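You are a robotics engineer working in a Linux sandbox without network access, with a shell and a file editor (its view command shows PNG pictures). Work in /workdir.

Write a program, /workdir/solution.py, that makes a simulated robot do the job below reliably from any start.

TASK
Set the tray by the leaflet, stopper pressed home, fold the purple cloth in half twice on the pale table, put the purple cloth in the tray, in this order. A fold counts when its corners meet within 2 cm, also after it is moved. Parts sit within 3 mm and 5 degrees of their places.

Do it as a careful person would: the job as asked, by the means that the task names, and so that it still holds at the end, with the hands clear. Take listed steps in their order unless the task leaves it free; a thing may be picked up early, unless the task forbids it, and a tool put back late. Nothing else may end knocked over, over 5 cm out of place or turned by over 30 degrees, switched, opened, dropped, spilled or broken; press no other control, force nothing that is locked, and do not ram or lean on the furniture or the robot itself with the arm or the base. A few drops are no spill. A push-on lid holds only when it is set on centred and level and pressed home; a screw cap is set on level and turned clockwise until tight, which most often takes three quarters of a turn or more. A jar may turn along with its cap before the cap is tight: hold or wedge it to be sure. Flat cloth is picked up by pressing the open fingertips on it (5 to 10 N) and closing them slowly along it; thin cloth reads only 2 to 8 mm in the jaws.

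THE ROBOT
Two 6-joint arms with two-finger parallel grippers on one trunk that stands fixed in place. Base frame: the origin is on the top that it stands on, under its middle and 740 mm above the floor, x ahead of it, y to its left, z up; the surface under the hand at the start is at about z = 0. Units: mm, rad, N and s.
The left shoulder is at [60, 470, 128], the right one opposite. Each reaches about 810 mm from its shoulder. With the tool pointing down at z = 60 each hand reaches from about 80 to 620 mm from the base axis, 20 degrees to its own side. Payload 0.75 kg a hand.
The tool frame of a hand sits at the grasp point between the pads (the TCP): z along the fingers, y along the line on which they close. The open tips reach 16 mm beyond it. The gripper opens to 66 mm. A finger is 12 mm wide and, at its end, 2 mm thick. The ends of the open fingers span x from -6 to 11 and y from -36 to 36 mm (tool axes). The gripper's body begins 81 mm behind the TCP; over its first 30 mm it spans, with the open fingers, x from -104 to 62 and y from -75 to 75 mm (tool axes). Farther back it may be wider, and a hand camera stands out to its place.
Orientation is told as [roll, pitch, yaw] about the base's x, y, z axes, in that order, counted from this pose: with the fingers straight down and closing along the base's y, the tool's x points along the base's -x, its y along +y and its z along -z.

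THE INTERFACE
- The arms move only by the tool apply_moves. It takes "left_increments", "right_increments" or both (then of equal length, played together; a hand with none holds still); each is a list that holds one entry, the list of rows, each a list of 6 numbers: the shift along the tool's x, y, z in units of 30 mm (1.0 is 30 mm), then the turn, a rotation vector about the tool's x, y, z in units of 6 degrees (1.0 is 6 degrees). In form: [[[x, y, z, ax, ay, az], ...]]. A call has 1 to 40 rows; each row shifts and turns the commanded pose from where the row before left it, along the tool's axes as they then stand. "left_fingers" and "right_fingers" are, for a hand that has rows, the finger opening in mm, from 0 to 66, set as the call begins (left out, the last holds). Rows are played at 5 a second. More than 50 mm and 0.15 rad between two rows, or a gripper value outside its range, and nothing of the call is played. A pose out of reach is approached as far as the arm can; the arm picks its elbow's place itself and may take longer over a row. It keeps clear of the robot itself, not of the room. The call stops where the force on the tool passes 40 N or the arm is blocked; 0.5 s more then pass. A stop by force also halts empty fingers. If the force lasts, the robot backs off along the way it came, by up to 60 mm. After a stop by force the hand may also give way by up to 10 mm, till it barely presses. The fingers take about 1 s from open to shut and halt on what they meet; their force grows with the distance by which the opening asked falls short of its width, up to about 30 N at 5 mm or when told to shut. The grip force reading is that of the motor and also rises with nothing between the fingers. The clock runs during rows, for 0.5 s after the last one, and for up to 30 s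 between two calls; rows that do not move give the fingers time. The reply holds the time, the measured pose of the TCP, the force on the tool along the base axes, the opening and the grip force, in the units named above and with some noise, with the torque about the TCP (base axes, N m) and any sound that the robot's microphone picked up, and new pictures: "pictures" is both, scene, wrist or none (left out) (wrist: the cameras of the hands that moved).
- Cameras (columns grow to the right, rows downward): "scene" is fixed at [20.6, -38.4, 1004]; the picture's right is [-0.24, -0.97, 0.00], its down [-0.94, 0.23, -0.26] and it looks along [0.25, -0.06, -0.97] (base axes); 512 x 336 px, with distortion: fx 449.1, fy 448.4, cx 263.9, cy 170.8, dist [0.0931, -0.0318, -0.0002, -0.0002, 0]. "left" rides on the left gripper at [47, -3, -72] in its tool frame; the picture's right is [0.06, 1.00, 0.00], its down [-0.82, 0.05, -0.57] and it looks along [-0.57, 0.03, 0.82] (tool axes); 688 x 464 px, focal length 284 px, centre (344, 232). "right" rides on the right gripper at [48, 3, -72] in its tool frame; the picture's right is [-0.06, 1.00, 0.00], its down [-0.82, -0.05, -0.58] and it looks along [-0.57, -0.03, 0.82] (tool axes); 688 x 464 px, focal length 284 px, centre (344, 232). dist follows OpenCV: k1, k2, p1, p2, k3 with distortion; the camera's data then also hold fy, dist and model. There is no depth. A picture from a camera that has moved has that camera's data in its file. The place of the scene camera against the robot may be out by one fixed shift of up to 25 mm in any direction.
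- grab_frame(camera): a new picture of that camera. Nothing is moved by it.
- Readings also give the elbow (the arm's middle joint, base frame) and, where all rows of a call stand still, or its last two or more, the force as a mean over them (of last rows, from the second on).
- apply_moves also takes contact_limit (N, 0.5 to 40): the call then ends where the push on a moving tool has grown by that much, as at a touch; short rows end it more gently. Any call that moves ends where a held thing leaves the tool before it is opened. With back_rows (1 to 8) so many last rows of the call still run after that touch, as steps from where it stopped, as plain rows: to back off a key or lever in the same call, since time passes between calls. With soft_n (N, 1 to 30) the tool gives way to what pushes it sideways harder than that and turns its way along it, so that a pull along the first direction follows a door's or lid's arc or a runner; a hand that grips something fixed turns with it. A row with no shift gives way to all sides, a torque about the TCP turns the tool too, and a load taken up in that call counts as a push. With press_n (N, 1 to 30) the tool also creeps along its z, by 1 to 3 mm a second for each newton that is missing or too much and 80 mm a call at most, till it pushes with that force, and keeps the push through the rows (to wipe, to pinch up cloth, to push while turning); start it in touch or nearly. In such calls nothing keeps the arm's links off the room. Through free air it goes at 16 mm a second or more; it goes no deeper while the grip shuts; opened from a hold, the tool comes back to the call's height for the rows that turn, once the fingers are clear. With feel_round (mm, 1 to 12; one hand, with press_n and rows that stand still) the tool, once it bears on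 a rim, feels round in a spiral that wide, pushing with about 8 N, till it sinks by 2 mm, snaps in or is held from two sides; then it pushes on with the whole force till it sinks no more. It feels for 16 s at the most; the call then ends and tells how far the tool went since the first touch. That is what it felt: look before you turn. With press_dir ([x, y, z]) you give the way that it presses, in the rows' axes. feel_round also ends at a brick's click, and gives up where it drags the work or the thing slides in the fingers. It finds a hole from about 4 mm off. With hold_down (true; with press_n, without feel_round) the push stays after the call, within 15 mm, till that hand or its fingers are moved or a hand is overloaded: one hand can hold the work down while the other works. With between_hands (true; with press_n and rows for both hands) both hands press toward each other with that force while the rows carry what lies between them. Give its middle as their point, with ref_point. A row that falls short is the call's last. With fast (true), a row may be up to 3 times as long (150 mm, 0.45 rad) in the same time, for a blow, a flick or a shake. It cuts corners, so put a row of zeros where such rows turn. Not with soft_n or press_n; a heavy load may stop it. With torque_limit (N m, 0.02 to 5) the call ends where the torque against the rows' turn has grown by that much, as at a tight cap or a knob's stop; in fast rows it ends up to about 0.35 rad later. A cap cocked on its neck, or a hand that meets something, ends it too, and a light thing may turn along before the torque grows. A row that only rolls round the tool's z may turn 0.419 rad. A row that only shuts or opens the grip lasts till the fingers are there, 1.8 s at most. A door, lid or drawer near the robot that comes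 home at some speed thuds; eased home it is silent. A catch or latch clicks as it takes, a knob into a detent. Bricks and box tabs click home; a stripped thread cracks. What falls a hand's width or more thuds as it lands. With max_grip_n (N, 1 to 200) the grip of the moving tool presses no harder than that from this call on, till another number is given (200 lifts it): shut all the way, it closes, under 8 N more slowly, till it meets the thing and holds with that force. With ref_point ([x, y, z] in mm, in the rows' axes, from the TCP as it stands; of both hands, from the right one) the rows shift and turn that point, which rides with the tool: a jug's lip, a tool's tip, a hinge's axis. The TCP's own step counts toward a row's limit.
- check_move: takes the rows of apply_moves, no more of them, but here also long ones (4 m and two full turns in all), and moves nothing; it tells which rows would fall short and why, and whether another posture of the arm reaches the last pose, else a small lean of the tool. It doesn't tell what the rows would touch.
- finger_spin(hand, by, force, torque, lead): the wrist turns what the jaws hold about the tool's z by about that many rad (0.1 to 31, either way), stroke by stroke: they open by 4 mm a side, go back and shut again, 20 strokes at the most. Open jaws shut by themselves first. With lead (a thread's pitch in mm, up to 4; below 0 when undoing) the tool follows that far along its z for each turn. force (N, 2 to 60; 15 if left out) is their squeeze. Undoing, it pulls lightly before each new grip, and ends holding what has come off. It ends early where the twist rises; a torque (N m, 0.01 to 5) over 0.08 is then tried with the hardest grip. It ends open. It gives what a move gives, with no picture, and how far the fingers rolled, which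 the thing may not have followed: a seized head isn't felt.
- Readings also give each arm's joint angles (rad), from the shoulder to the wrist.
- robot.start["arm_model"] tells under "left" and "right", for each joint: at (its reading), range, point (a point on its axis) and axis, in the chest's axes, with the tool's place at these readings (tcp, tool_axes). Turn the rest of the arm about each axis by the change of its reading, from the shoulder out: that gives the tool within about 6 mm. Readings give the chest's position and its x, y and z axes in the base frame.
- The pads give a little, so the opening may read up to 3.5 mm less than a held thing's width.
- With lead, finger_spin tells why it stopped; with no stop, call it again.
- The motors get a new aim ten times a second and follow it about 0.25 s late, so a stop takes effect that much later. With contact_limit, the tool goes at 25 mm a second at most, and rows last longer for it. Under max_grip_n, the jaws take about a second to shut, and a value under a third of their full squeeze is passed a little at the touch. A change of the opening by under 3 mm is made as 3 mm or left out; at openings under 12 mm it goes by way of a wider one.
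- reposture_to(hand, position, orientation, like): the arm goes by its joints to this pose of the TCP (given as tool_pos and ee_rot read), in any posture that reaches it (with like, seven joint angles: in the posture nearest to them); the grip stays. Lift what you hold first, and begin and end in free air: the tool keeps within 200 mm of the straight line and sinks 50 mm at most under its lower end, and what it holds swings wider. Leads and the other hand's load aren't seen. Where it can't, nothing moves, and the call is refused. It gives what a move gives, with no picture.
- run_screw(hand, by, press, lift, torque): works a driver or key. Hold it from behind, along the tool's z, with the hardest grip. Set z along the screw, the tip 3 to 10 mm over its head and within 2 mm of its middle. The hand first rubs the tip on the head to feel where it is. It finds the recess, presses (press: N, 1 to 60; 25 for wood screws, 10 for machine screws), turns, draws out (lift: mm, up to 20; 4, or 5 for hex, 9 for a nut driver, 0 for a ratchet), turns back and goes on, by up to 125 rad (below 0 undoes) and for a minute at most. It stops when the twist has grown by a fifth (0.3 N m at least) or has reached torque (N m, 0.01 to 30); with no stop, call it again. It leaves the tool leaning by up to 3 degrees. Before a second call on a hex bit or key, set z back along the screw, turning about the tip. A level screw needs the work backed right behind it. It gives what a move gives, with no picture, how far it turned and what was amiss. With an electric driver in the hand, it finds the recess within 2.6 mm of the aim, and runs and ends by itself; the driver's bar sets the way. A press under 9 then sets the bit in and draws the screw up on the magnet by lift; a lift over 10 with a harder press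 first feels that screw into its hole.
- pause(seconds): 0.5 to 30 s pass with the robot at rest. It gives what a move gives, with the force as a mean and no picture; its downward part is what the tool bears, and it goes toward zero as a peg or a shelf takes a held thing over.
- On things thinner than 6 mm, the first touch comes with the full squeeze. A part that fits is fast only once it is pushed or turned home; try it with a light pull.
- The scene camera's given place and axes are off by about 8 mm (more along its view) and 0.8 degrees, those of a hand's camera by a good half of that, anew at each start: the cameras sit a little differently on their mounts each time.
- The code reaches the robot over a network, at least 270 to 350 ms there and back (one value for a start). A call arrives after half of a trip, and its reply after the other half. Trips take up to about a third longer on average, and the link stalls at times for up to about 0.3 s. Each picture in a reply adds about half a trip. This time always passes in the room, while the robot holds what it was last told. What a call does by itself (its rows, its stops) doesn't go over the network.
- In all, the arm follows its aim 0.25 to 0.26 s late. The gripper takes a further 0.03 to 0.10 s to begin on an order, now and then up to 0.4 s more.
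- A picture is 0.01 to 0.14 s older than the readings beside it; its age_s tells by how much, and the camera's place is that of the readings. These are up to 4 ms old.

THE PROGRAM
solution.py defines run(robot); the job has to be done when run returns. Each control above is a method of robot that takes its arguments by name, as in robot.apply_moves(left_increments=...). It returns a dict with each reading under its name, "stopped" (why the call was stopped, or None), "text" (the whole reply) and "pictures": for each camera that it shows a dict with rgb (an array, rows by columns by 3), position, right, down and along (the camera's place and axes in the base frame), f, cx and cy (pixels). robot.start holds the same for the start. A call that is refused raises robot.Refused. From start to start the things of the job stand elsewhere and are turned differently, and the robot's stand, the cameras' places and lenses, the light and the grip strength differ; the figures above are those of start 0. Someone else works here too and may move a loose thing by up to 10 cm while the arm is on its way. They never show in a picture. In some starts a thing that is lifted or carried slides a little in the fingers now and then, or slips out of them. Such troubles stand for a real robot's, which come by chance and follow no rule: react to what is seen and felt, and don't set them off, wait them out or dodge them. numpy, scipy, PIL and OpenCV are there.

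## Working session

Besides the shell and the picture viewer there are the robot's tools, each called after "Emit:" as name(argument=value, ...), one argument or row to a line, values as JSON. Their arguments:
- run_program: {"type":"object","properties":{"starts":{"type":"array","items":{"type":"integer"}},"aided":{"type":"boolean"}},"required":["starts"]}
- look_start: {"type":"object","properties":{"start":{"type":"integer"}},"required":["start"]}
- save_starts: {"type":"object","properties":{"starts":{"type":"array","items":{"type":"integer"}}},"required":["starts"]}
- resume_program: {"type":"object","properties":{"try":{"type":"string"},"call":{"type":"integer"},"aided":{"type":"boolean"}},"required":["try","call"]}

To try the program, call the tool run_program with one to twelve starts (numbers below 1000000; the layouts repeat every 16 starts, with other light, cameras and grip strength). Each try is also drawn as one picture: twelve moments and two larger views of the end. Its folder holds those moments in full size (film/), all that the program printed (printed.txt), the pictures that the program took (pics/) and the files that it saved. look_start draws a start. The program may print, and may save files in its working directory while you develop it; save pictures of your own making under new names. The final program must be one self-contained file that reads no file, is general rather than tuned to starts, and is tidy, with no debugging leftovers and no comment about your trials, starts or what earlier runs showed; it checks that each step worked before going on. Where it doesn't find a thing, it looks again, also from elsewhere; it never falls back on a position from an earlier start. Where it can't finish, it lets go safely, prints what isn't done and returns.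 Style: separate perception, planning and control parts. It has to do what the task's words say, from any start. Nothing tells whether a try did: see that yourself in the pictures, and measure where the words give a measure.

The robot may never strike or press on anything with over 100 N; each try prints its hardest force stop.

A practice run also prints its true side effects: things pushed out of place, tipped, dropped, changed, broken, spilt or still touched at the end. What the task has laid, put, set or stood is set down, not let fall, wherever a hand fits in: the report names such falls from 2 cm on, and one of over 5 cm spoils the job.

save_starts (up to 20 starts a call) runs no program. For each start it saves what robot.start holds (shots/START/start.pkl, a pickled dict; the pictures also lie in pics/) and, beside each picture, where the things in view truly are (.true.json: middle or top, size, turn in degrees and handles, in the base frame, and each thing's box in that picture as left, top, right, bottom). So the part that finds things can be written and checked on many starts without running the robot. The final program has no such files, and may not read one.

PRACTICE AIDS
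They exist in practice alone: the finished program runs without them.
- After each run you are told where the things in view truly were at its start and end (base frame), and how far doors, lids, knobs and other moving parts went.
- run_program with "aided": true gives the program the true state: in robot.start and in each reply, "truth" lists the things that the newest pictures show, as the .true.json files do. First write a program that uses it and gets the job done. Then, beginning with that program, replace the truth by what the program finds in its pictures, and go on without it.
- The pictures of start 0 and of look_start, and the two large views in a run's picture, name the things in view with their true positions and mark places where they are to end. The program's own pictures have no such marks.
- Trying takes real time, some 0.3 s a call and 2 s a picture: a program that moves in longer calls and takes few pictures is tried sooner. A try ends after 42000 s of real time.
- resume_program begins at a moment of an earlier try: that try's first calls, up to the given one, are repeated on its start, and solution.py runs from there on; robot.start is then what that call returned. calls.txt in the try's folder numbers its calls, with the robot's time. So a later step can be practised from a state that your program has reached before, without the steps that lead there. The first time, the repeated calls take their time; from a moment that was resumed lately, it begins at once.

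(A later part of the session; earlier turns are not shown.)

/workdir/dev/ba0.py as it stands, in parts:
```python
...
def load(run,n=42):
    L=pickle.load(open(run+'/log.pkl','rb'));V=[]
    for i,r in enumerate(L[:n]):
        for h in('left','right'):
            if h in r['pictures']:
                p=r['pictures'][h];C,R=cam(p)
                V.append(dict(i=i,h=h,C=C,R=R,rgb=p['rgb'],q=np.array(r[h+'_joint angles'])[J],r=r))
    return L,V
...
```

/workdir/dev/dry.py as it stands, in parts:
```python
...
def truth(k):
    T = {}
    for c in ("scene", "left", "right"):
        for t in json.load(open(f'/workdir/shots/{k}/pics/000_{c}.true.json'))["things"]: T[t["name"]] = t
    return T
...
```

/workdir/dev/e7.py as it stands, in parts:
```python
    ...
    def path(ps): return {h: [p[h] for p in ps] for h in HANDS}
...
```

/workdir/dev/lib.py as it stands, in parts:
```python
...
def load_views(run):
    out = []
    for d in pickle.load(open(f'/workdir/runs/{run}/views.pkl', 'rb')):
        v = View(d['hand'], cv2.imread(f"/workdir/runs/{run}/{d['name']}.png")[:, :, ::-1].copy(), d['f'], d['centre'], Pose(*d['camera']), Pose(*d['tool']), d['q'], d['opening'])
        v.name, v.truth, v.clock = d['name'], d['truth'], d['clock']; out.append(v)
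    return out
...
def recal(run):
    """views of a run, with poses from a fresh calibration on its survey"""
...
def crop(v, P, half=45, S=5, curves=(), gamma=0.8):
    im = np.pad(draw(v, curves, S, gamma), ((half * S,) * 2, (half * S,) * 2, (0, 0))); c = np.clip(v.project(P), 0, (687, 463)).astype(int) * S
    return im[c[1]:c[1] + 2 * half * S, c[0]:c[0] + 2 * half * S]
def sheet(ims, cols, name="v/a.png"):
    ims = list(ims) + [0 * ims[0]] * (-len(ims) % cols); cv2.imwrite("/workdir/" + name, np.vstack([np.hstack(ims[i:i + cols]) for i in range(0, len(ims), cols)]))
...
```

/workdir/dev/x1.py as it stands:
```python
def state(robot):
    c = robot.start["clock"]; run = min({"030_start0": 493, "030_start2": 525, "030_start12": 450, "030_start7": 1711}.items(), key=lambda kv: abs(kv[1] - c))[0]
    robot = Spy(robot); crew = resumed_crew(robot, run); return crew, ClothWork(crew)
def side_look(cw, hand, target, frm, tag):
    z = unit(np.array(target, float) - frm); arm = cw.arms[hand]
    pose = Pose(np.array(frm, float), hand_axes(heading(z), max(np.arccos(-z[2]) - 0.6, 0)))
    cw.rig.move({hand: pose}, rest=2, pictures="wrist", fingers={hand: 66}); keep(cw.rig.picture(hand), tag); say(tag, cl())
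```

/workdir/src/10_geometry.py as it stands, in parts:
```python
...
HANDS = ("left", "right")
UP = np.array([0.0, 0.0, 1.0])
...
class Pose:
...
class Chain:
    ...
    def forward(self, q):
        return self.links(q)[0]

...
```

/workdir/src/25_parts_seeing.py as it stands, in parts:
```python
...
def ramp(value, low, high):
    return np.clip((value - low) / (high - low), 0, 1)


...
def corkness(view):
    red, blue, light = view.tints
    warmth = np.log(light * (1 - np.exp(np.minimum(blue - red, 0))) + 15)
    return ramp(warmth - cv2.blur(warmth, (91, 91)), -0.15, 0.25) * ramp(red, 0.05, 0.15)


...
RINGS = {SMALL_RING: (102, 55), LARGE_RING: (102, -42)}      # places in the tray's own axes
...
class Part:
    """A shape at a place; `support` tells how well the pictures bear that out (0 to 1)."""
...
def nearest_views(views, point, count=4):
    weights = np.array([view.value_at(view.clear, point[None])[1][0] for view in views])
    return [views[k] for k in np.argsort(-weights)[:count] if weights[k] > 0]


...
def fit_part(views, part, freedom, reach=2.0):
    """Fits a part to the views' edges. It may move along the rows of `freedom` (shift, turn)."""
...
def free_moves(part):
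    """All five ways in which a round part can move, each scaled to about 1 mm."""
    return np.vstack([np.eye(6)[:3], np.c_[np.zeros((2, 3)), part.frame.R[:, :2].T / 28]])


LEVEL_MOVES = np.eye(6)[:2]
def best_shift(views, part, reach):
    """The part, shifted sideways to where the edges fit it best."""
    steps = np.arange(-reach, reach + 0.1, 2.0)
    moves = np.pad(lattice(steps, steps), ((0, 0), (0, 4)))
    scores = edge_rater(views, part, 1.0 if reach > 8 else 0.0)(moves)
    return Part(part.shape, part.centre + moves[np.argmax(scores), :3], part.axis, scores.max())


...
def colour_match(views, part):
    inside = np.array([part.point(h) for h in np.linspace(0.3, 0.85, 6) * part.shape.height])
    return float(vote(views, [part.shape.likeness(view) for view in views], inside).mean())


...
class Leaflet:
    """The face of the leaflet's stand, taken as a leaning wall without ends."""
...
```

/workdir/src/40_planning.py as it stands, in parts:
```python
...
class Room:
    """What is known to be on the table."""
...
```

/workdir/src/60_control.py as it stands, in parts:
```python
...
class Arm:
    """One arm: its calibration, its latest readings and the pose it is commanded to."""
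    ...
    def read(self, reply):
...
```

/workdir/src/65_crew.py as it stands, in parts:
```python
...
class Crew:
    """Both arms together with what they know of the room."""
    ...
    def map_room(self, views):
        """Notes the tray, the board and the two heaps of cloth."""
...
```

View /workdir/v/a.png

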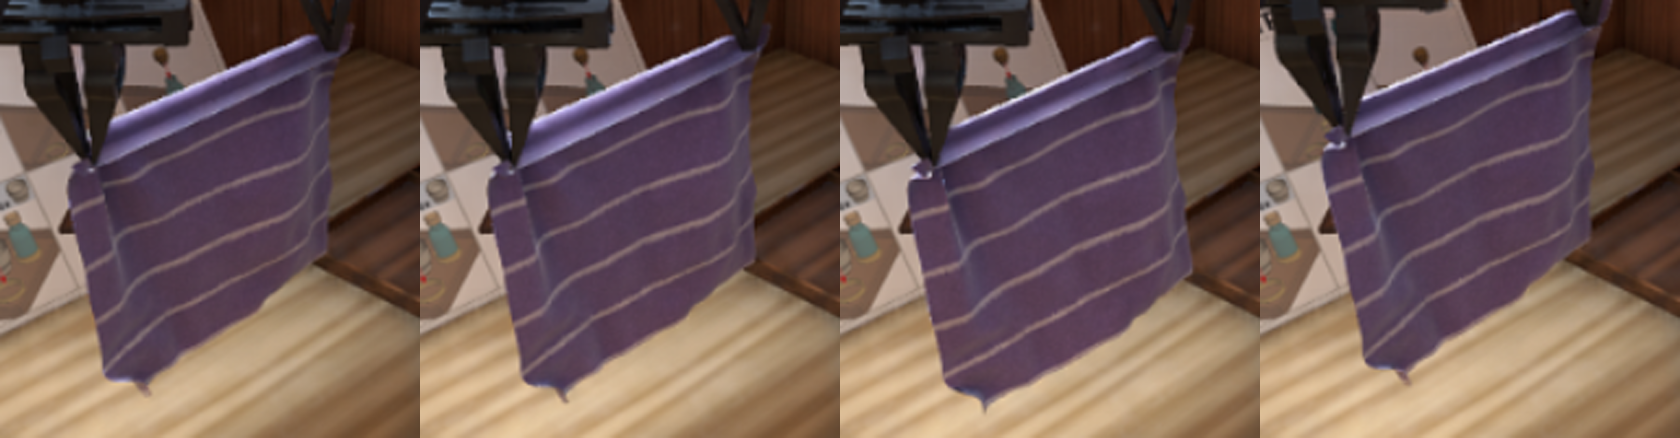

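```bash
cd /workdir
sed -n '71,400p' runs/030_start10/log.txt | cut -c1-150 | grep -v "bowl" | head -30; echo; grep -v "held\|gripped" runs/030_start4/log.txt | cut -c1-150 | head -60
```

```text
187 t=584 found flask [442 -446 32] tilt 13 sup 0.59 | err [2.7 0.6 -11.9] 0
187 t=584 found stopper [441 -448 72] tilt 0 sup 0.53 | err [1.8 -0.5 -9.4] 0
187 t=584 plan flask (right -2.75 21 False 1.31 [0.0 -0.0 -1.0] [440 -448 47] 0)
191 t=613 seen right flask [439 -446 14.0] tilt 14 sup 0.39 | err [0.1 1.5 -30] 0 last 0.548
191 t=613 found flask [452 -433 13.1] tilt 92 sup 0.17 | err [13.1 13.6 -31] 0
200 t=643 found flask [441 -446 32] tilt 13 sup 0.59 | err [2.4 1.3 -11.8] 0
200 t=643 found stopper [440 -447 73] tilt 0 sup 0.54 | err [1.0 0.4 -8.4] 0
200 t=643 plan flask (right -2.71 21 False 1.31 [0.0 -0.0 -1.0] [440 -448 47] 0)
204 t=673 seen right flask [439 -445 11.7] tilt 12 sup 0.41 | err [0.1 2.2 -32] 0 last 0.552
204 t=673 found flask [450 -430 40] tilt 7 sup 0.00 | err [11.1 16.8 -3.9] 0
213 t=703 found flask [441 -448 24.2] tilt 175 sup 0.66 | err [1.6 -1.3 -19.8] 0
213 t=703 found stopper [299 361 -1.6] tilt 13 sup 0.40 | err [-140 808 -83] 0
213 t=703 plan flask None
213 t=703 SETBACK the flask cannot be taken
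221 t=762 found flask [440 -448 41] tilt 5 sup 0.64 | err [1.4 -0.9 -3.4] 0
221 t=762 found stopper [443 -450 79] tilt 0 sup 0.67 | err [3.7 -2.8 -2.0] 0
221 t=762 plan flask (right -1.25 36 False -0.524 [0.1 -0.1 -1.0] [442 -449 46] 0)
225 t=787 seen right flask [441 -449 32] tilt 0 sup 0.53 | err [1.5 -2.0 -11.8] 0 last 0.536
225 t=787 plan stopper (right -0.056 25 False -0.262 [0.0 0.0 -1.0] [441 -449 69] 0)
228 t=795 seen right stopper [441 -449 83] tilt 9 sup 0.71 | err [1.7 -1.9 2.3] 0 last 0.725
233 t=804 gripped [0.3 -0.7 1.7] 23.4 33
234 t=805 held [0.5 -0.8 2.5] [-4.5 -0.0 0.2] 0.66
237 t=812 seat flask [441 -452 27.6] tilt 10 sup 0.48 | err [5.5 -7.7 -64] 5 [0.0 -2.7 -4.6]
238 t=819   [stop] stopped in row 23 (right hand): the held thing left the tool; the commanded pose is now the measured one ()
238 t=819   [snd] heard: pop
238 t=819 SETBACK a part has slipped out of the fingers
246 t=846 found flask [276 -8.1 17.9] tilt 93 sup 0.75 | err [5.2 -2.1 0.9] 91
246 t=846 found stopper [351 -223 7.3] tilt 59 sup 0.20 | err [166 -216 -5.7] 90
246 t=846 plan flask (left -4 21 False -0.3 [0.5 -0.2 -0.8] [150 40 36] 0)
250 t=874 seen left flask [277 -8.0 17.8] tilt 92 sup 0.77 | err [5.6 -2.0 0.8] 91 last 0.755

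8 t=24 cal True Leaflet(foot=np.float64(488.0), slant=np.float64(0.050000000000000266)) 243 [0.8 2.7]
8 t=24 found flask [303 59 36] tilt 0 sup 0.76 | err [6.1 -0.9 0.1] 0
8 t=24 found stopper [276 50 -2.6] tilt 81 sup 0.49 | err [13.2 -140 -23.6] 0
8 t=24 found bowl [133 196 25.4] tilt 15 sup 0.70 | err [5.7 -0.4 -0.6] 15
8 t=24 plan flask (right -0.772 36 False 1.05 [0.1 0.2 -1.0] [359 -475 48] 0)
12 t=59 seen right flask [303 59 36] tilt 0 sup 0.71 | err [5.7 -0.9 -0.4] 0 last 0.71
24 t=83 seat small ring [384 -472 24.1] tilt 0 sup 0.50 [24.8 3.4 7.1]
24 t=83 SETBACK a part has slipped out of the fingers
34 t=112 found flask [310 109 22.8] tilt 82 sup 0.78 | err [6.1 -1.3 0.8] 82
34 t=112 found stopper [241 326 4.2] tilt 82 sup 0.46 | err [-21.1 135 -16.8] 0
34 t=112 found bowl [133 195 26.0] tilt 15 sup 0.71 | err [5.6 -0.7 -0.0] 15
34 t=112 plan flask (left -2.37 36 False -1.72 [-0.1 -0.6 -0.8] [130 -40 36] 0)
38 t=144 seen left flask [310 108 22.8] tilt 81 sup 0.76 | err [6.0 -1.8 0.8] 82 last 0.753
53 t=174 lowered [-0.6 1.5 -2.3] [-1.3 5.3 7.3] 34.6
58 t=183 check flask [132 -39 34] tilt 0 sup 0.70 | err [4.8 0.1 -2.2] 0 [-233 460 -5.1]
58 t=183 plan flask (right -0.943 36 False 1.31 [0.0 0.0 -1.0] [365 -499 39] 0)
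61 t=199 seen right flask [132 -40 34] tilt 0 sup 0.68 | err [5.2 -0.7 -2.1] 0 last 0.666
72 t=222 seat small ring [361 -495 14.1] tilt 0 sup 0.71 [-3.4 4.0 6.2]
81 t=234 lowered [-0.1 1.2 -1.4] [0.2 -0.2 14.4] 33.8
87 t=245 check flask [362 -495 44] tilt 0 sup 0.76 | err [3.7 -1.9 -0.3] 0 [0.2 0.5 -1.4]
87 t=245 plan stopper None
87 t=245 SETBACK the stopper cannot be taken
95 t=272 found flask [362 -496 45] tilt 3 sup 0.71 | err [4.3 -2.9 0.8] 0
95 t=272 found stopper [268 190 23.4] tilt 2 sup 0.71 | err [6.1 -0.7 2.4] 0
95 t=272 found bowl [499 -170 27.6] tilt 105 sup 0.48 | err [372 -366 1.6] 15
95 t=272 plan flask (right -1.24 21 False 0 [0.0 -0.0 -1.0] [364 -501 32] 0)
99 t=295 seen right flask [362 -495 43] tilt 0 sup 0.77 | err [3.8 -2.2 -0.6] 0 last 0.784
108 t=311 seat small ring [361 -495 14.0] tilt 0 sup 0.71 [-2.4 5.1 12.9]
117 t=324 lowered [0.6 0.1 -1.6] [-1.4 -0.4 12.0] 20
123 t=335 check flask [362 -496 44] tilt 0 sup 0.77 | err [4.2 -1.9 -0.1] 0 [0.8 -0.5 -1.1]
123 t=335 plan stopper (left -0.334 25 False -1.05 [-0.0 0.0 -1.0] [130 -40 11.0] 0)
127 t=345 seen left stopper [268 190 21.9] tilt 0 sup 0.69 | err [6.3 -1.0 0.9] 0 last 0.686
138 t=365 lowered [-0.4 -2.3 -0.8] [-1.6 12.1 4.7] 23.4
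144 t=375 check stopper [129 -43 9.7] tilt 0 sup 0.58 | err [5.4 -0.8 -1.3] 0 [-233 453 -71]
144 t=375 plan stopper (right -0.435 25 False -4.19 [0.0 0.0 -1.0] [362 -496 81] 0)
147 t=388 seen right stopper [128 -42 11.7] tilt 10 sup 0.52 | err [4.1 -0.4 0.7] 0 last 0.516
157 t=410 seat flask [362 -496 44] tilt 0 sup 0.76 | err [4.3 -2.1 -0.4] 0 [0.1 -0.2 -0.3]
167 t=425 lowered [3.2 -0.5 4.4] [-2.9 0.3 22.5] 22.9
173 t=436 check stopper [362 -496 83] tilt 0 sup 0.71 | err [3.8 -2.1 0.5] 0 [-0.5 -0.1 2.9]
177 t=444   [snd] heard: snap
177 t=444 pressed [3.1 0.5 -0.7] [-1.4 -0.2 28.9] 2.1 True
181 t=453 check stopper [362 -496 82] tilt 0 sup 0.73 | err [4.0 -1.6 1.3] 0 [-0.3 0.4 1.7]
181 t=453 plan bowl None
181 t=453 SETBACK the bowl cannot be taken
190 t=489 found flask [362 -495 45] tilt 10 sup 0.52 | err [4.3 -1.0 0.8] 0
190 t=489 found stopper [359 -491 92] tilt 44 sup 0.58 | err [1.0 3.3 10.9] 0
190 t=489 found bowl [133 195 25.7] tilt 15 sup 0.70 | err [6.2 -0.5 -0.3] 14
190 t=489 plan flask (right -1.28 36 False -1.05 [0.1 -0.1 -1.0] [363 -497 46] 0)
194 t=515 seen right flask [362 -496 33] tilt 0 sup 0.54 | err [3.8 -1.9 -10.6] 0 last 0.56
194 t=515 plan stopper (right -1.13 25 False -0.785 [0.1 -0.4 -0.9] [362 -496 70] 0)
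197 t=525 seen right stopper [363 -498 83] tilt 40 sup 0.59 | err [4.7 -4.2 2.4] 0 last 0.64
197 t=525 plan stopper (right -1.08 25 False -1.31 [0.1 -0.3 -1.0] [362 -496 70] 0)
200 t=534 seen right stopper [362 -497 83] tilt 20 sup 0.62 | err [4.1 -3.4 1.5] 0 last 0.666
200 t=534 plan stopper (right -0.63 25 False -1.31 [0.0 -0.1 -1.0] [362 -496 70] 0)
203 t=543 seen right stopper [362 -497 83] tilt 11 sup 0.69 | err [3.8 -2.7 1.7] 0 last 0.709
214 t=566 seat flask [361 -500 11.7] tilt 10 sup 0.42 | err [-3.1 -12.8 -74] 21 [-0.9 -3.9 -21.7]
216 t=573   [stop] stopped in row 3 (right hand): the force on the tool passed its limit at 45 N (the readings are from after the stop); the commanded
216 t=573   [snd] heard: pop
219 t=578 lowered [-0.2 -0.3 3.2] [1.0 3.8 16.9] 20.3
231 t=613 found flask [107 -94 -5.1] tilt 99 sup 0.62 | err [-1.5 -20.4 -22.1] 92
```

```bash
cd /workdir && sed -n 1,200p src/25_parts_seeing.py
```

```text
# =============================================================================
# Perception: the round parts, the tray, the board and the leaflet
# =============================================================================

TABLE_AREA = (30.0, 540.0, -600.0, 440.0)       # x from, x to, y from, y to
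BOARD_TOP = TRAY_FLOOR = 8.0


def ramp(value, low, high):
    return np.clip((value - low) / (high - low), 0, 1)


def tealness(view):
    return ramp(view.tints[0], -0.05, -0.25) * ramp(view.tints[2], 20, 40)


def whiteness(view):
    red, blue, light = view.tints
    tint = np.hypot(red - 0.02, blue + 0.02)
    return ramp(tint, 0.22, 0.08) * ramp(light, 50, 110)


def corkness(view):
    red, blue, light = view.tints
    warmth = np.log(light * (1 - np.exp(np.minimum(blue - red, 0))) + 15)
    return ramp(warmth - cv2.blur(warmth, (91, 91)), -0.15, 0.25) * ramp(red, 0.05, 0.15)


def brassness(view):
    return ramp(view.tints[1], -0.35, -0.7)


@dataclass(frozen=True, eq=False)
class Shape:
    """A body of revolution: its outline and its sharp edges as (height, radius)."""
    name: str
    profile: tuple
    circles: tuple
    likeness: object
    side_tilt: float = np.pi / 2        # tilt of the axis when it lies on its side

    @property
    def height(self):
        return self.profile[-1][0]

    @property
    def radius(self):
        return max(r for _, r in self.profile)

    def radius_at(self, heights):
        return np.interp(heights, *np.transpose(self.profile), left=-1, right=-1)

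    def edge_points(self, eye):
        """The points and tangents of all edges that show from `eye`, in the shape's own axes."""
        angles = np.linspace(0, 2 * np.pi, 32, endpoint=False)
        points = [at_level(r * along(angles), h) for h, r in self.circles]
        tangents = [at_level(along(angles + np.pi / 2), 0)] * len(self.circles)
        h = np.arange(1.5, self.height, 3.0)
        r, slope = self.radius_at(h), self.radius_at(h + 0.5) - self.radius_at(h - 0.5)
        cosine = (r + slope * (eye[2] - h)) / max(np.hypot(*eye[:2]), 1e-3)
        shows = np.abs(cosine) < 0.98
        for side in (-1, 1):
            outward = along(heading(eye) + side * np.arccos(cosine[shows]))
            points.append(np.c_[outward * r[shows, None], h[shows]])
            tangents.append(at_level(outward * slope[shows, None], 1))
        points, tangents = np.concatenate(points), unit(np.concatenate(tangents))
        sight = points + np.array([2, 5, 9, 14, 20, 28, 40])[:, None, None] * unit(eye - points)
        hidden = np.hypot(sight[..., 0], sight[..., 1]) < self.radius_at(sight[..., 2]) - 0.4
        return points[~hidden.any(0)], tangents[~hidden.any(0)]


FLASK = Shape("flask", ((0, 17), (2, 18), (46, 18), (52, 16.5), (57, 13), (59, 10.5), (72, 10.5)),
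              ((0.5, 17.5), (72, 10.5), (72, 6.7)), tealness)
STOPPER = Shape("stopper", ((0, 6), (10, 6.5), (10.1, 12.5), (20.5, 12.5), (22, 11.2)),
                ((0, 6), (10.1, 12.5), (20.5, 12.5), (22, 11.2)), corkness)
BOWL = Shape("bowl", ((0, 22), (7, 22), (12, 25.5), (22, 28), (42, 29)),
             ((0, 22), (42, 29.1), (42, 26.3)), whiteness, 1.45)
SMALL_RING = Shape("small ring", ((0, 22.4), (10, 22.4)), ((10, 22.4), (10, 19.0)), brassness)
LARGE_RING = Shape("large ring", ((0, 26.3), (7, 26.3)), ((7, 26.3), (7, 23.0)), brassness)
RINGS = {SMALL_RING: (102, 55), LARGE_RING: (102, -42)}      # places in the tray's own axes
SEATS = {FLASK: SMALL_RING, STOPPER: FLASK, BOWL: LARGE_RING}


@dataclass
class Part:
    """A shape at a place; `support` tells how well the pictures bear that out (0 to 1)."""
    shape: Shape
    centre: np.ndarray
    axis: np.ndarray = field(default_factory=UP.copy)
    support: float = 0.0

    @classmethod
    def resting(cls, shape, xy, level, axis=UP):
        part = cls(shape, at(xy, 0), np.array(axis, float))
        return part.moved(Pose(UP * (level - part.surface()[:, 2].min()), np.eye(3)))

    def point(self, height):
        return self.centre + (height - self.shape.height / 2) * self.axis

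    @property
    def foot(self):
        return self.point(0)

    @property
    def top(self):
        return self.point(self.shape.height)

    @property
    def tilt(self):
        return angle_between(self.axis, UP)

    @property
    def frame(self):
        return Pose(self.foot, swing(UP, self.axis))

    def moved(self, pose):
        return Part(self.shape, pose.apply(self.centre), pose.R @ self.axis, self.support)

    def surface(self):
        angles = np.linspace(0, 2 * np.pi, 12, endpoint=False)
        return self.frame.apply(np.concatenate([at_level(r * along(angles), h)
                                                for h, r in self.shape.profile]))

    def distance(self, points):
        """Roughly how far points are from the part's surface."""
        local = self.frame.inverse().apply(points)
        height = np.clip(local[..., 2], 0, self.shape.height)
        aside = np.hypot(local[..., 0], local[..., 1]) - self.shape.radius_at(height)
        beyond = np.abs(local[..., 2] - height)
        return np.where(aside > 0, np.hypot(aside, beyond), np.where(beyond > 0, beyond, aside))


def nearest_views(views, point, count=4):
    weights = np.array([view.value_at(view.clear, point[None])[1][0] for view in views])
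    return [views[k] for k in np.argsort(-weights)[:count] if weights[k] > 0]


def edge_rater(views, part, blur=0.0):
    """A function that rates small moves (shift and turn) of a part by the edges in the views."""
    frame, sightings = part.frame, []
    for view in views:
        points, tangents = part.shape.edge_points(frame.inverse().apply(view.camera.p))
        points, tangents = frame.apply(points), tangents @ frame.R.T
        weights = view.value_at(view.clear, points)[1]
        tx, ty = unit(view.project(points + tangents) - view.project(points)).T
        edges = cv2.GaussianBlur(view.edges, (0, 0), blur) if blur else view.edges
        sightings.append((view, edges, points, np.c_[ty * ty, -2 * tx * ty, tx * tx], weights))
    total = sum(sighting[-1].sum() for sighting in sightings) + 5

    def rate(moves):
        score = np.zeros(len(moves))
        for view, edges, points, across, weights in sightings:
            moved = points + moves[:, None, :3] + np.cross(moves[:, None, 3:], points - part.centre)
            strength = np.sqrt(np.maximum((sample(edges, view.project(moved)) * across).sum(-1), 0))
            score += strength / (strength + 0.08) @ weights
        return score / total

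    return rate


def fit_part(views, part, freedom, reach=2.0):
    """Fits a part to the views' edges. It may move along the rows of `freedom` (shift, turn)."""
    for blur, step in ((1.5, reach / 2), (0.0, 0.4)):
        rate = edge_rater(views, part, blur)
        amounts, support = climb(lambda rows: rate(rows @ freedom), np.zeros(len(freedom)),
                                 [step] * len(freedom), 3)
        move = amounts @ freedom
        part = Part(part.shape, part.centre + move[:3], turn(move[3:]) @ part.axis, support)
    return part


def free_moves(part):
    """All five ways in which a round part can move, each scaled to about 1 mm."""
    return np.vstack([np.eye(6)[:3], np.c_[np.zeros((2, 3)), part.frame.R[:, :2].T / 28]])


LEVEL_MOVES = np.eye(6)[:2]


def best_shift(views, part, reach):
    """The part, shifted sideways to where the edges fit it best."""
    steps = np.arange(-reach, reach + 0.1, 2.0)
    moves = np.pad(lattice(steps, steps), ((0, 0), (0, 4)))
    scores = edge_rater(views, part, 1.0 if reach > 8 else 0.0)(moves)
    return Part(part.shape, part.centre + moves[np.argmax(scores), :3], part.axis, scores.max())


def refit(views, part, reach=8):
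    """A part that is known to be near a place, fitted anew. One that stands is set plumb."""
    if part.shape in RINGS:
        return fit_part(views, best_shift(views, part, reach), np.eye(6)[:3])
    guesses = [part] + [replace(part, axis=-part.axis)] * (part.tilt > 1)
    part = max((fit_part(views, best_shift(views, guess, reach), free_moves(guess), 3.0)
                for guess in guesses), key=lambda fit: fit.support)
    plumb = fit_part(views, Part(part.shape, part.centre), np.eye(6)[:3], 1.5)
    if part.tilt < 0.05 or part.tilt < 0.16 and plumb.support > part.support - 0.05:
        part = plumb
    part.support *= ramp(colour_match(views, part), 0.0, 0.4)
    return part
```

```bash
cd /workdir && sed -n 200,344p src/25_parts_seeing.py; sed -n 1,75p src/20_calibration.py; cat dev/lib.py | head -50
```

```text
def held_part(view, guess):
    """A part in the fingers, in tool axes, from that hand's picture."""
    x, y, z = view.tool.R.T
    part = guess.moved(view.tool)
    freedom = np.array([[*x, 0, 0, 0], [*z, 0, 0, 0], [*y / 2, 0, 0, 0], [0, 0, 0, *y / 28]])
    part = fit_part([view], part, freedom, 4.0)
    return part.moved(view.tool.inverse())


def colour_spots(views, shape, area, allowed, count):
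    """The places in an area where the views agree best on the shape's colour."""
    xs, ys = np.arange(area[0], area[1], 5.0), np.arange(area[2], area[3], 5.0)
    images = [shape.likeness(view) for view in views]
    best = np.zeros((len(xs), len(ys)))
    for z in (shape.radius, shape.height - 4, shape.height + 6):
        points = at_level(lattice(xs, ys), z)
        votes = (vote(views, images, points) * allowed(points)).reshape(best.shape)
        size = shape.radius / 5
        best = np.maximum(best, cv2.GaussianBlur(votes, (0, 0), 0.45 * size)
                          - cv2.GaussianBlur(votes, (0, 0), 1.8 * size))
    peaks = np.argwhere((best == ndimage.maximum_filter(best, 7)) & (best > max(0.07, best.max() / 2)))
    return [np.array([xs[i], ys[j]]) for i, j in sorted(peaks, key=lambda p: -best[tuple(p)])[:count]]


def colour_match(views, part):
    inside = np.array([part.point(h) for h in np.linspace(0.3, 0.85, 6) * part.shape.height])
    return float(vote(views, [part.shape.likeness(view) for view in views], inside).mean())


def find_part(views, shape, area=TABLE_AREA, allowed=lambda points: 1.0):
    """The best place and attitude of a part in an area, standing, lying or upside down."""
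    found = []
    for spot in colour_spots(views, shape, area, allowed, 4):
        near = nearest_views(views, at(spot, shape.radius))
        lying = [at(np.sin(shape.side_tilt) * along(a), np.cos(shape.side_tilt))
                 for a in np.linspace(0, 2 * np.pi, 20, endpoint=False)]
        guesses = [best_shift(near, Part.resting(shape, spot, level, axis), 10 + shape.height / 6)
                   for axis, levels in [(UP, (0, 4, 9)), (-UP, (0, 8))] + [(a, (2,)) for a in lying]
                   for level in levels]
        guesses.sort(key=lambda part: -part.support)
        upright = next(part for part in guesses if part.tilt < 0.1)
        for guess in [upright] + [part for part in guesses[:3] if part is not upright]:
            part = fit_part(near, guess, free_moves(guess), 3.0)
            part.support *= ramp(colour_match(near, part), 0.0, 0.4)
            found.append(part)
    return max(found, key=lambda part: part.support * (1.1 if part.tilt < 0.4 else 1), default=None)


@dataclass
class Slab:
    """A flat rectangular thing on the table."""
    size: tuple
    centre: np.ndarray
    yaw: float
    support: float = 0.0

    def point(self, u, v):
        return self.centre + u * along(self.yaw) + v * along(self.yaw + np.pi / 2)

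    def local(self, points):
        return (points[..., :2] - self.centre) @ along(self.yaw + np.array([0, np.pi / 2])).T

    def aside(self, points):
        """The distance of points from the slab, seen from above; negative within it."""
        beyond = np.abs(self.local(points)) - np.array(self.size[:2]) / 2
        return np.linalg.norm(np.maximum(beyond, 0), axis=-1) + np.minimum(beyond.max(-1), 0)

    def distance(self, points):
        aside, above = self.aside(points), points[..., 2] - self.size[2]
        return np.where((aside > 0) & (above > 0), np.hypot(aside, above), np.maximum(aside, above))


def find_slab(views, size, centre, reach, yaws):
    """A rectangle of dark wood on the pale table, near `centre`."""
    half = np.array(size[:2]) / 2
    normals = np.repeat([(1, 0), (-1, 0), (0, 1), (0, -1)], 8, axis=0)
    border = (normals + normals[:, ::-1] * np.tile(np.linspace(-0.9, 0.9, 8), 4)[:, None]) * half
    xs, ys = (np.arange(c - reach - 200, c + reach + 200, 2.0) for c in centre)
    darkness = [2 * view.tints[0] - np.log(view.tints[2]) for view in views]
    grid = at_level(lattice(xs, ys), 0.8 * size[2])
    steps = []
    for view, image in zip(views, darkness):
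        value, weight = view.value_at(image, grid)
        steps.append(np.dstack([value, weight]).reshape(len(xs), len(ys), 2))

    def score(rows, gap):
        cos, sin = np.cos(rows[:, 2, None]), np.sin(rows[:, 2, None])
        total, weights = 0.0, 3.0
        pairs = [np.stack([rows[:, 1, None] + sin * u + cos * v - ys[0],
                           rows[:, 0, None] + cos * u - sin * v - xs[0]], -1) / 2
                 for u, v in ((border - gap * normals).T, (border + gap * normals).T)]
        for image in steps:
            inside, outside = sample(image, pairs[0]), sample(image, pairs[1])
            weight = np.minimum(inside[..., 1], outside[..., 1])
            total += (np.tanh((inside[..., 0] - outside[..., 0]) / 0.4) * weight).sum(1)
            weights += weight.sum(1)
        return total / weights

    shifts = np.arange(-reach, reach + 1, 10.0)
    rows = lattice(centre[0] + shifts, centre[1] + shifts, yaws)
    best = rows[np.argmax(score(rows, 12))]
    for gap in (7, 3):
        best, support = climb(lambda rows: score(rows, gap), best, [gap / 2, gap / 2, gap / 300], 3)
    return Slab(size, best[:2], best[2], support)


def find_tray(views):
    """The tray, with its first axis toward the end that holds the rings, and the rings."""
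    tray = find_slab(views, (300, 210, 22), (320, -365), 130, np.radians(np.arange(-135, -44, 5)))
    rings = {}
    for shape, place in RINGS.items():
        ring = Part.resting(shape, tray.point(*place), TRAY_FLOOR)
        rings[shape] = refit(nearest_views(views, ring.centre), ring, 14)
    small, large = rings[SMALL_RING], rings[LARGE_RING]
    if min(small.support, large.support) > 0.35 and abs(dist(small.foot, large.foot) - 97) < 4:
        tray.centre = tray.centre + small.foot[:2] - tray.point(*RINGS[SMALL_RING])
    return tray, rings


def find_board(views):
    return find_slab(views, (120, 220, 8), (300, 240), 110, np.radians(np.arange(-180, 0, 6)))


@dataclass
class Leaflet:
    """The face of the leaflet's stand, taken as a leaning wall without ends."""
    foot: float
    slant: float
    SLOPE = 0.555

    @classmethod
    def through(cls, points):
        points = points[(points[:, 2] > 15) & (points[:, 2] < 270) & (np.abs(points[:, 1]) < 330)]
        rows = lattice(np.arange(420.0, 600.0, 2.0), np.arange(-0.25, 0.25, 0.01))
        gaps = (points[:, 0] - cls.SLOPE * points[:, 2]) - rows[:, :1] - rows[:, 1:] * points[:, 1]
        votes = np.exp(-(gaps / 4) ** 2).sum(1)
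        return cls(*rows[np.argmax(votes)]) if votes.max() > 12 else None

    def distance(self, points):
        face = self.foot + self.slant * np.clip(points[..., 1], -300, 250) + self.SLOPE * points[..., 2]
        return (face - points[..., 0]) / np.hypot(1, self.SLOPE)


# =============================================================================
# Perception: pictures and self-calibration
# =============================================================================

TIPS = np.array([3.0, 0.0, 16.0])       # the point between the finger tips, in tool axes
FULL_OPEN = 66.0


@dataclass
class View:
    """A hand camera's picture with the calibrated poses of camera and tool."""
    hand: str
    rgb: np.ndarray
    f: float
    centre: np.ndarray
    camera: Pose
    tool: Pose
    q: np.ndarray
    opening: float

    def project(self, points):
        local = self.camera.inverse().apply(points)
        return local[..., :2] / np.maximum(local[..., 2:], 1e-3) * self.f + self.centre

    def rays(self, pixels):
        flat = (np.asarray(pixels, float) - self.centre) / self.f
        return unit(np.concatenate([flat, np.ones_like(flat[..., :1])], -1) @ self.camera.R.T)

    def on_level(self, pixels, z):
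        rays = self.rays(pixels)
        return self.camera.p + rays * (z - self.camera.p[2]) / np.minimum(rays[..., 2:], -1e-3)

    @cached_property
    def clear(self):
        """Mask of the pixels that the hand's own fingers do not cover."""
        mask = np.ones(self.rgb.shape[:2], np.uint8)
        outline = np.array([(11, -2, 17), (-4, -2, 18), (-36, -3, -60), (-36, 70, -60),
                            (17, 70, -33), (17, 30, -29)], float) + (0, self.opening / 2, 0)
        for side in (-1, 1):
            pixels = self.project(self.tool.apply(outline * (1, side, 1)))
            cv2.fillPoly(mask, [pixels.astype(np.int32)], 0)
        return mask > 0

    @cached_property
    def tints(self):
        """Log ratios of red and of blue to green, and the brightness, for each pixel."""
        smooth = cv2.GaussianBlur(self.rgb.astype(np.float32), (0, 0), 0.7) + 4
        red, green, blue = np.moveaxis(smooth, -1, 0)
        return np.log(red / green), np.log(blue / green), smooth.max(-1)

    @cached_property
    def edges(self):
        """For each pixel, the colour gradient's products xx, xy and yy."""
        image = cv2.GaussianBlur(np.log(self.rgb.astype(np.float32) + 25), (0, 0), 0.7)
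        image = 2 * image - image.mean(-1, keepdims=True)
        dx, dy = cv2.Sobel(image, -1, 1, 0) / 8, cv2.Sobel(image, -1, 0, 1) / 8
        return np.dstack([(dx * dx).sum(-1), (dx * dy).sum(-1), (dy * dy).sum(-1)])

    def value_at(self, image, points):
        """The image's values where the points appear, and how much each of them counts."""
        pixels = self.project(points)
        nearness = (200 / np.maximum(np.linalg.norm(points - self.camera.p, axis=-1), 170)) ** 2
        return sample(image, pixels), (sample(self.clear, pixels) > 0.99) * nearness


def sample(image, pixels):
    """The image's values at sub-pixel places, given as an array of any shape; 0 outside it."""
    flat = np.clip(pixels, -9, 9999).astype(np.float32).reshape(-1, 2)
    rows = np.pad(flat, ((0, 1024 - len(flat) % 1024), (0, 0))).reshape(-1, 1024, 2)
    values = cv2.remap(image.astype(np.float32, copy=False), rows, None, cv2.INTER_LINEAR)
    return values.reshape(-1, *image.shape[2:])[:len(flat)].reshape(
        pixels.shape[:-1] + image.shape[2:])


def vote(views, images, points):
import glob, pickle, sys
exec("".join(open(f).read() for f in sorted(glob.glob('/workdir/src/[0-8]*.py'))))
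def load_views(run):
    out = []
    for d in pickle.load(open(f'/workdir/runs/{run}/views.pkl', 'rb')):
        v = View(d['hand'], cv2.imread(f"/workdir/runs/{run}/{d['name']}.png")[:, :, ::-1].copy(), d['f'], d['centre'], Pose(*d['camera']), Pose(*d['tool']), d['q'], d['opening'])
        v.name, v.truth, v.clock = d['name'], d['truth'], d['clock']; out.append(v)
    return out
def circle3(c, r, z, n=40): return np.array([[c[0] + r * np.cos(a), c[1] + r * np.sin(a), z] for a in np.linspace(0, 6.283, n)])
def rect3(t, z, key='centre'):
    a = np.radians(t['yaw']); u, w = along(a) * t['size'][0] / 2, along(a + np.pi / 2) * t['size'][1] / 2; c = np.array(t[key][:2])
    return np.array([at(c + i * u + j * w, z) for i, j in ((1, 1), (1, -1), (-1, -1), (-1, 1), (1, 1))])
def draw(v, curves, S=2, gamma=0.8, colour=(0, 255, 0)):
    im = (255 * (cv2.resize(v.rgb[:, :, ::-1], None, fx=S, fy=S, interpolation=cv2.INTER_CUBIC) / 255.) ** gamma).astype(np.uint8)
    for c in curves:
        p = (v.project(c) + .5) * S - .5
        if len(p) == 1: cv2.circle(im, tuple(np.round(p[0]).astype(int)), 2, colour, -1)
        else: cv2.polylines(im, [np.round(p * 16).astype(np.int32)], False, colour, 1, cv2.LINE_AA, 4)
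    return im
def recal(run):
    """views of a run, with poses from a fresh calibration on its survey"""
    st = pickle.load(open("/workdir/shots/0/start.pkl", "rb")); arms = {h: Arm(h, st) for h in HANDS}; vs = load_views(run); f = f"/workdir/runs/{run}/recal.pkl"
    if not os.path.exists(f):
        sv = [v for v in vs if "survey" in v.name]
        cal = Calibration(sv, {h: a.chain for h, a in arms.items()}, {h: [v.tool.inverse() @ v.camera for v in sv if v.hand == h][0] for h in HANDS}); cal.solve()
        pickle.dump(({h: (cal.result(h)[0], cal.result(h)[1].p, cal.result(h)[1].R) for h in HANDS}, cal.points), open(f, "wb"))
    c, pts = pickle.load(open(f, "rb"))
    for v in vs: v.tool = arms[v.hand].chain.forward(v.q + c[v.hand][0]); v.camera = v.tool @ Pose(*c[v.hand][1:])
    return vs, pts
def crop(v, P, half=45, S=5, curves=(), gamma=0.8):
    im = np.pad(draw(v, curves, S, gamma), ((half * S,) * 2, (half * S,) * 2, (0, 0))); c = np.clip(v.project(P), 0, (687, 463)).astype(int) * S
    return im[c[1]:c[1] + 2 * half * S, c[0]:c[0] + 2 * half * S]
def sheet(ims, cols, name="v/a.png"):
    ims = list(ims) + [0 * ims[0]] * (-len(ims) % cols); cv2.imwrite("/workdir/" + name, np.vstack([np.hstack(ims[i:i + cols]) for i in range(0, len(ims), cols)]))
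class Mock:
    """kinematic stand-in: follows rows exactly, shows the start pictures"""
    class Refused(Exception): pass
    def __init__(s, k=0):
        s.start = pickle.load(open(f"/workdir/shots/{k}/start.pkl", "rb")); s.arms = {h: Arm(h, s.start) for h in HANDS}; s.state = dict(s.start, text="", stopped=None)
        s.cmd = {h: a.chain.forward(a.command) for h, a in s.arms.items()}; s.rows = 0
    def apply_moves(s, **kw):
        for h, a in s.arms.items():
            for r in kw.get(h + "_increments", [[]])[0]:
                r = np.array(r); assert np.linalg.norm(r[:3]) * 30 <= 50 and np.linalg.norm(r[3:]) * np.radians(6) <= .15
                s.cmd[h] = s.cmd[h] @ Pose(r[:3] * 30, turn(r[3:] * np.radians(6))); s.rows += 1
                q = a.chain.inverse(s.cmd[h]); sag, fr = a.lag(q); a.q = np.clip(a.q, q - sag - fr, q - sag + fr)
            p = a.chain.forward(a.q); s.state[h + "_tool_pos"] = p.p; s.state[h + "_ee_rot"] = Rotation.from_matrix(p.R @ TOOL_DOWN).as_euler("xyz")
            s.state[h + "_joint angles"] = np.insert(a.q, 2, 0); s.state[h + "_opening"] = max(2.0, kw.get(h + "_fingers", s.state[h + "_opening"]))
        return dict(s.state)
    def grab_frame(s, camera): return dict(s.state)
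```

```bash
cd /workdir && sed '/TRAY SET/q' runs/030_start7/log.txt | grep -v "held \|gripped\|found stopper\|found bowl" | sed 's/| err.*//' | cut -c1-120 | awk 'NR<=48'; echo ...; sed '/TRAY SET/q' runs/030_start7/log.txt | grep "plan\|SETB\|stop\]" | cut -c1-110 | tail -n +14 | head -40
```

```text
8 t=25 cal True Leaflet(foot=np.float64(480.0), slant=np.float64(-0.009999999999999787)) 245 [0.8 3.0]
8 t=25 found flask [331 152 35] tilt 2 sup 0.33 
8 t=25 plan flask (left -1.85 21 False -2.36 [-0.0 0.0 -1.0] [150 -40 36] 0)
15 t=65 pinch (left) 40 (([0.8 -0.1 -0.6] 11.7)) 8.2 (2.3) (2.3)
28 t=112 found flask [331 150 34] tilt 0 sup 0.76 
28 t=112 plan flask (left -0.016 36 False -0.785 [0.0 -0.0 -1.0] [150 40 36] 0)
32 t=138 seen left flask [331 150 33] tilt 0 sup 0.72 
46 t=162 lowered [0.4 -0.2 -2.8] [0.2 0.0 15.3] 34.5
52 t=173 check flask [151 40 33] tilt 0 sup 0.72 
52 t=173 plan flask (right -0.447 36 False 1.31 [0.0 0.0 -1.0] [371 -416 44] 0)
56 t=189 seen right flask [151 40 34] tilt 0 sup 0.73 
66 t=210 seat small ring [371 -417 12.3] tilt 0 sup 0.75 [0.1 -0.3 -1.2]
74 t=222 lowered [-0.0 0.1 -1.0] [-2.0 -0.4 18.8] 34.7
80 t=233 check flask [372 -416 42] tilt 0 sup 0.79 
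80 t=233 plan stopper (left -0.484 25 False -0.785 [0.0 0.0 -1.0] [150 40 11.0] 0)
84 t=243 seen left stopper [275 292 19.7] tilt 0 sup 0.70 
96 t=264 lowered [0.4 0.4 -2.3] [-0.3 4.4 8.3] 23.2
102 t=274 check stopper [151 41 9.7] tilt 0 sup 0.57 
102 t=274 plan stopper (right -0.31 25 False 1.31 [0.0 0.0 -1.0] [372 -416 79] 0)
106 t=289 seen right stopper [150 41 9.8] tilt 0 sup 0.59 
117 t=312 seat flask [372 -416 41] tilt 0 sup 0.79 
123 t=322 lowered [1.2 0.4 1.7] [-0.1 -0.1 12.3] 23.2
129 t=332 check stopper [371 -416 82] tilt 0 sup 0.75 
135 t=345   [snd] heard: snap
135 t=345 pressed [3.2 0.3 -0.4] [-0.8 -0.8 29.1] 2.96 True
139 t=353 check stopper [372 -416 80] tilt 0 sup 0.76 
139 t=353 plan bowl (left -0.631 57.5 False -1.05 [-0.1 0.2 -1.0] [150 40 21.0] 0)
143 t=363 seen left bowl [163 302 27.2] tilt 0 sup 0.77 
154 t=384 lowered [-0.8 -0.7 -2.1] [0.5 -3.5 13.4] 55.4
160 t=394 check bowl [150 39 18.7] tilt 0 sup 0.77 
160 t=394 plan bowl (right -0.672 57.5 False 1.31 [0.0 0.0 -1.0] [278 -443 25.7] 0)
164 t=411 seen right bowl [150 40 19.0] tilt 0 sup 0.77 
172 t=424 take failed None [2.3 0.8 2.7] 0
178 t=435 check bowl [146 44 25.9] tilt 0 sup 0.04 
187 t=469 found flask [372 -416 31] tilt 0 sup 0.59 
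187 t=469 plan stopper (right -0.629 25 False -0.785 [-0.0 -0.1 -1.0] [372 -416 68] 0)
191 t=497 seen right stopper [372 -417 80] tilt 0 sup 0.73 
191 t=497 plan stopper (right -0.0294 25 False 0.262 [0.0 0.0 -1.0] [372 -416 68] 0)
194 t=506 seen right stopper [372 -416 80] tilt 0 sup 0.76 
205 t=525 seat flask [372 -417 29.6] tilt 0 sup 0.46 
215 t=540   [stop] stopped in row 2 (right hand): the force on the tool passed its limit at 40 N (the readings are from 
215 t=540 lowered [-0.4 -0.3 -3.8] [-1.8 -0.6 4.7] 21.2
221 t=551 check stopper [371 -417 80] tilt 0 sup 0.74 
221 t=551 plan stopper (right -0.0326 25 False 0.262 [0.0 0.0 -1.0] [372 -417 67] 0)
224 t=559 seen right stopper [371 -416 81] tilt 0 sup 0.76 
232 t=574 seat flask [372 -417 24.0] tilt 0 sup 0.46 
241 t=587   [stop] stopped in row 2 (right hand): the force on the tool passed its limit at 42 N (the readings are from 
241 t=587   [snd] heard: pop
...
279 t=654 plan stopper (right -0.301 25 False -0.262 [-0.0 -0.0 -1.0] [371 -417 60] 0)
294 t=687   [stop] stopped in row 3 (right hand): the force on the tool passed its limit at 50 N (the readings
295 t=689   [stop] stopped in row 6 (right hand): the force on the tool passed its limit at 47 N (the readings
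296 t=690   [stop] stopped in row 2 (right hand): the force on the tool passed its limit at 48 N (the readings
297 t=692   [stop] stopped in row 6 (right hand): the force on the tool passed its limit at 47 N (the readings
298 t=694   [stop] stopped in row 2 (right hand): the force on the tool passed its limit at 49 N (the readings
299 t=696   [stop] stopped in row 7 (right hand): the force on the tool passed its limit at 44 N (the readings
313 t=718   [stop] stopped in row 4 (right hand): the force on the tool passed its limit at 41 N (the readings
327 t=751 plan bowl None
327 t=751 SETBACK the bowl cannot be taken
336 t=790 plan stopper (right -0.73 25 False -0.785 [-0.0 -0.1 -1.0] [372 -418 68] 0)
340 t=817 plan stopper (right -0.0361 25 False 0.262 [0.0 0.0 -1.0] [372 -418 68] 0)
356 t=853   [stop] stopped in row 23 (right hand): the held thing left the tool; the commanded pose is now the
356 t=853 SETBACK a part has slipped out of the fingers
366 t=886 plan flask (right -3.43 36 False -4.14 [0.3 -0.5 -0.8] [150 40 36] 0)
386 t=953 plan flask (right -0.501 36 False 1.31 [0.0 0.0 -1.0] [371 -417 44] 0)
410 t=1005   [stop] stopped in row 2 (right hand): the force on the tool passed its limit at 41 N (the reading
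425 t=1030   [stop] stopped in row 2 (right hand): the force on the tool passed its limit at 40 N (the reading
443 t=1080 plan flask (right -0.418 36 False 1.31 [-0.0 -0.0 -1.0] [372 -417 45] 0)
473 t=1156 plan stopper None
473 t=1156 SETBACK the stopper cannot be taken
483 t=1192 plan stopper None
483 t=1192 SETBACK the stopper cannot be taken
491 t=1241 plan stopper (right -2.11 25 False 0.863 [0.4 0.4 -0.8] [373 -416 80] 0)
519 t=1313 plan flask (right -1.13 36 False 0.262 [0.0 0.0 -1.0] [376 -418 45] 0)
546 t=1368 plan bowl (right -1.92 57.5 False 0.262 [-0.4 -0.1 -0.9] [280 -447 22.4] 0)
```

```bash
cd /workdir && python3 - <<'E'
p='src/25_parts_seeing.py'; s=open(p).read()
a=s.index("def refit(views"); b=s.index("def held_part")
s=s[:a]+'''def refit_upright(views, part, reach=8):
    """A part that stands in a known seat, fitted anew: it can only have shifted sideways."""
    fits = [fit_part(views, best_shift(views, Part(part.shape, part.centre + rise * UP), reach),
                     LEVEL_MOVES) for rise in (-3, -1.5, 0, 1.5, 3)]
    part = max(fits, key=lambda fit: fit.support)
    if part.shape not in RINGS:
        part.support *= ramp(colour_match(views, part), 0.0, 0.4)
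    return part


def refit(views, part, reach=8):
    """A part that is known to be near a place, fitted anew. One that stands is set plumb."""
    guesses = [part] + [replace(part, axis=-part.axis)] * (part.tilt > 1)
    part = max((fit_part(views, best_shift(views, guess, reach), free_moves(guess), 3.0)
                for guess in guesses), key=lambda fit: fit.support)
    plumb = fit_part(views, Part(part.shape, part.centre), np.eye(6)[:3], 1.5)
    if part.tilt < 0.05 or part.tilt < 0.16 and plumb.support > part.support - 0.05:
        part = plumb
    part.support *= ramp(colour_match(views, part), 0.0, 0.4)
    return part


'''+s[b:]
s=s.replace("rings[shape] = refit(nearest_views(views, ring.centre), ring, 14)","rings[shape] = refit_upright(nearest_views(views, ring.centre), ring, 14)")
open(p,'w').write(s)
E
cat > dev/bench.py <<'E'
exec(open('/workdir/dev/lib.py').read())
def calviews(run):
    if not os.path.exists(f"/workdir/runs/{run}/cal.pkl"): return recal(run)[0]
    st = pickle.load(open("/workdir/shots/0/start.pkl", "rb")); arms = {h: Arm(h, st) for h in HANDS}; vs = load_views(run); c = pickle.load(open(f"/workdir/runs/{run}/cal.pkl", "rb"))
    for v in vs: v.tool = arms[v.hand].chain.forward(v.q + c[v.hand][0]); v.camera = v.tool @ Pose(c[v.hand][1], c[v.hand][2])
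    return vs
def surveys(run):
    out, cur = [], []
    for v in calviews(run) + [None]:
        if v is not None and "survey" in v.name and not (cur and v.clock - cur[-1].clock > 9): cur.append(v)
        else:
            if len(cur) >= 12: out.append(cur)
            cur = [v] if v is not None and "survey" in v.name else []
    return out
def room_for(views):
    T = views[-1].truth; L = T["leaflet"]; sl = -np.tan(np.radians(L["yaw"] + 90))
    crew = Crew.__new__(Crew); crew.room = Room(Leaflet(L["centre"][0] - 96 - sl * L["centre"][1], sl)); crew.map_room(views); return crew
E
python3 - <<'E'
exec(open('/workdir/dev/bench.py').read())
for run in sorted(os.path.basename(r) for r in glob.glob('/workdir/runs/0[23][0789]_start*') if os.path.exists(r+'/views.pkl') and os.path.basename(r)>='027'):
    S=surveys(run)
    print(run,[(s[0].name[:4],len(s),[(int(t['centre'][0]),int(t['centre'][1]),int(t['centre'][2]),int(t['tilt'])) for t in [s[-1].truth['cork stopper']]][0]) for s in S])
E
```

```text
027_start1 [('d001', 16, (321, 239, 21, 0))]
027_start15 [('d001', 16, (314, 233, 21, 0))]
027_start5 [('d001', 16, (306, 185, 21, 0))]
027_start7 [('d001', 16, (282, 287, 21, 0))]
028_start0 [('d001', 16, (317, 234, 21, 0))]
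028_start15 [('d001', 16, (314, 233, 21, 0))]
028_start5 [('d001', 16, (306, 185, 21, 0))]
028_start7 [('d001', 16, (282, 287, 21, 0))]
029_start0 [('d001', 16, (317, 234, 21, 0))]
029_start15 [('d001', 16, (314, 233, 21, 0))]
029_start3 [('d001', 16, (338, 238, 21, 0))]
029_start5 [('d001', 16, (306, 185, 21, 0))]
029_start7 [('d001', 16, (282, 287, 21, 0)), ('d034', 16, (282, 287, 21, 0))]
030_start0 [('d001', 16, (317, 234, 21, 0))]
030_start10 [('d001', 16, (326, 250, 21, 0)), ('d098', 16, (439, -447, 81, 0)), ('d117', 16, (439, -447, 81, 0)), ('d136', 16, (439, -447, 81, 0)), ('d152', 12, (439, -447, 81, 0)), ('d174', 12, (185, -7, 13, 90)), ('d205', 16, (185, -7, 13, 90)), ('d221', 12, (185, -7, 13, 90)), ('d255', 16, (185, -7, 13, 90)), ('d271', 16, (185, -7, 13, 90)), ('d287', 12, (185, -7, 13, 90)), ('d302', 16, (185, -7, 13, 90)), ('d318', 12, (185, -7, 13, 90))]
030_start12 [('d001', 16, (317, 187, 21, 0))]
030_start2 [('d001', 16, (318, 243, 21, 0))]
030_start4 [('d001', 16, (263, 190, 21, 0)), ('d024', 16, (262, 191, 21, 0)), ('d058', 12, (262, 191, 21, 0)), ('d103', 16, (358, -494, 81, 0)), ('d137', 16, (126, -37, 14, 101)), ('d153', 12, (126, -37, 14, 101)), ('d191', 16, (138, -18, 11, 180)), ('d218', 12, (138, -18, 11, 180)), ('d241', 16, (138, -18, 11, 180)), ('d257', 16, (138, -18, 11, 180)), ('d273', 12, (138, -18, 11, 180)), ('d296', 12, (138, -18, 11, 180)), ('d308', 16, (138, -18, 11, 180)), ('d324', 12, (138, -18, 11, 180)), ('d349', 16, (138, -18, 11, 180)), ('d365', 16, (138, -18, 11, 180)), ('d381', 12, (138, -18, 11, 180)), ('d396', 12, (138, -18, 11, 180)), ('d421', 16, (138, -18, 11, 180)), ('d437', 12, (138, -18, 11, 180))]
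030_start7 [('d001', 16, (282, 287, 21, 0)), ('d017', 16, (282, 287, 21, 0)), ('d088', 16, (360, -424, 81, 0)), ('d159', 16, (359, -425, 81, 0)), ('d185', 16, (187, 82, 11, 57)), ('d222', 16, (187, 82, 11, 57)), ('d249', 16, (187, 82, 11, 57)), ('d265', 12, (187, 82, 11, 57))]
```

```bash
cd /workdir && cat > /tmp/a.py <<'E'
exec(open('/workdir/dev/bench.py').read())
ims=[]
for run,tag in (("030_start10","d205"),("030_start4","d137"),("030_start4","d191"),("030_start7","d185"),("030_start4","d001")):
    vs=[s for s in surveys(run) if s[0].name[:4]==tag][0]; c=np.array(vs[-1].truth['cork stopper']['centre'],float)+(4,-1,0)
    near=nearest_views(vs,c,5)
    for v in near:
        ims.append(crop(v,c,28,3))
    for v in near:
        w=replace(v,rgb=np.dstack([(255*corkness(v)).astype(np.uint8)]*3)); ims.append(crop(w,c,28,3,gamma=1))
sheet(ims,10)
E
python3 /tmp/a.py
```

```text
(no output)
```

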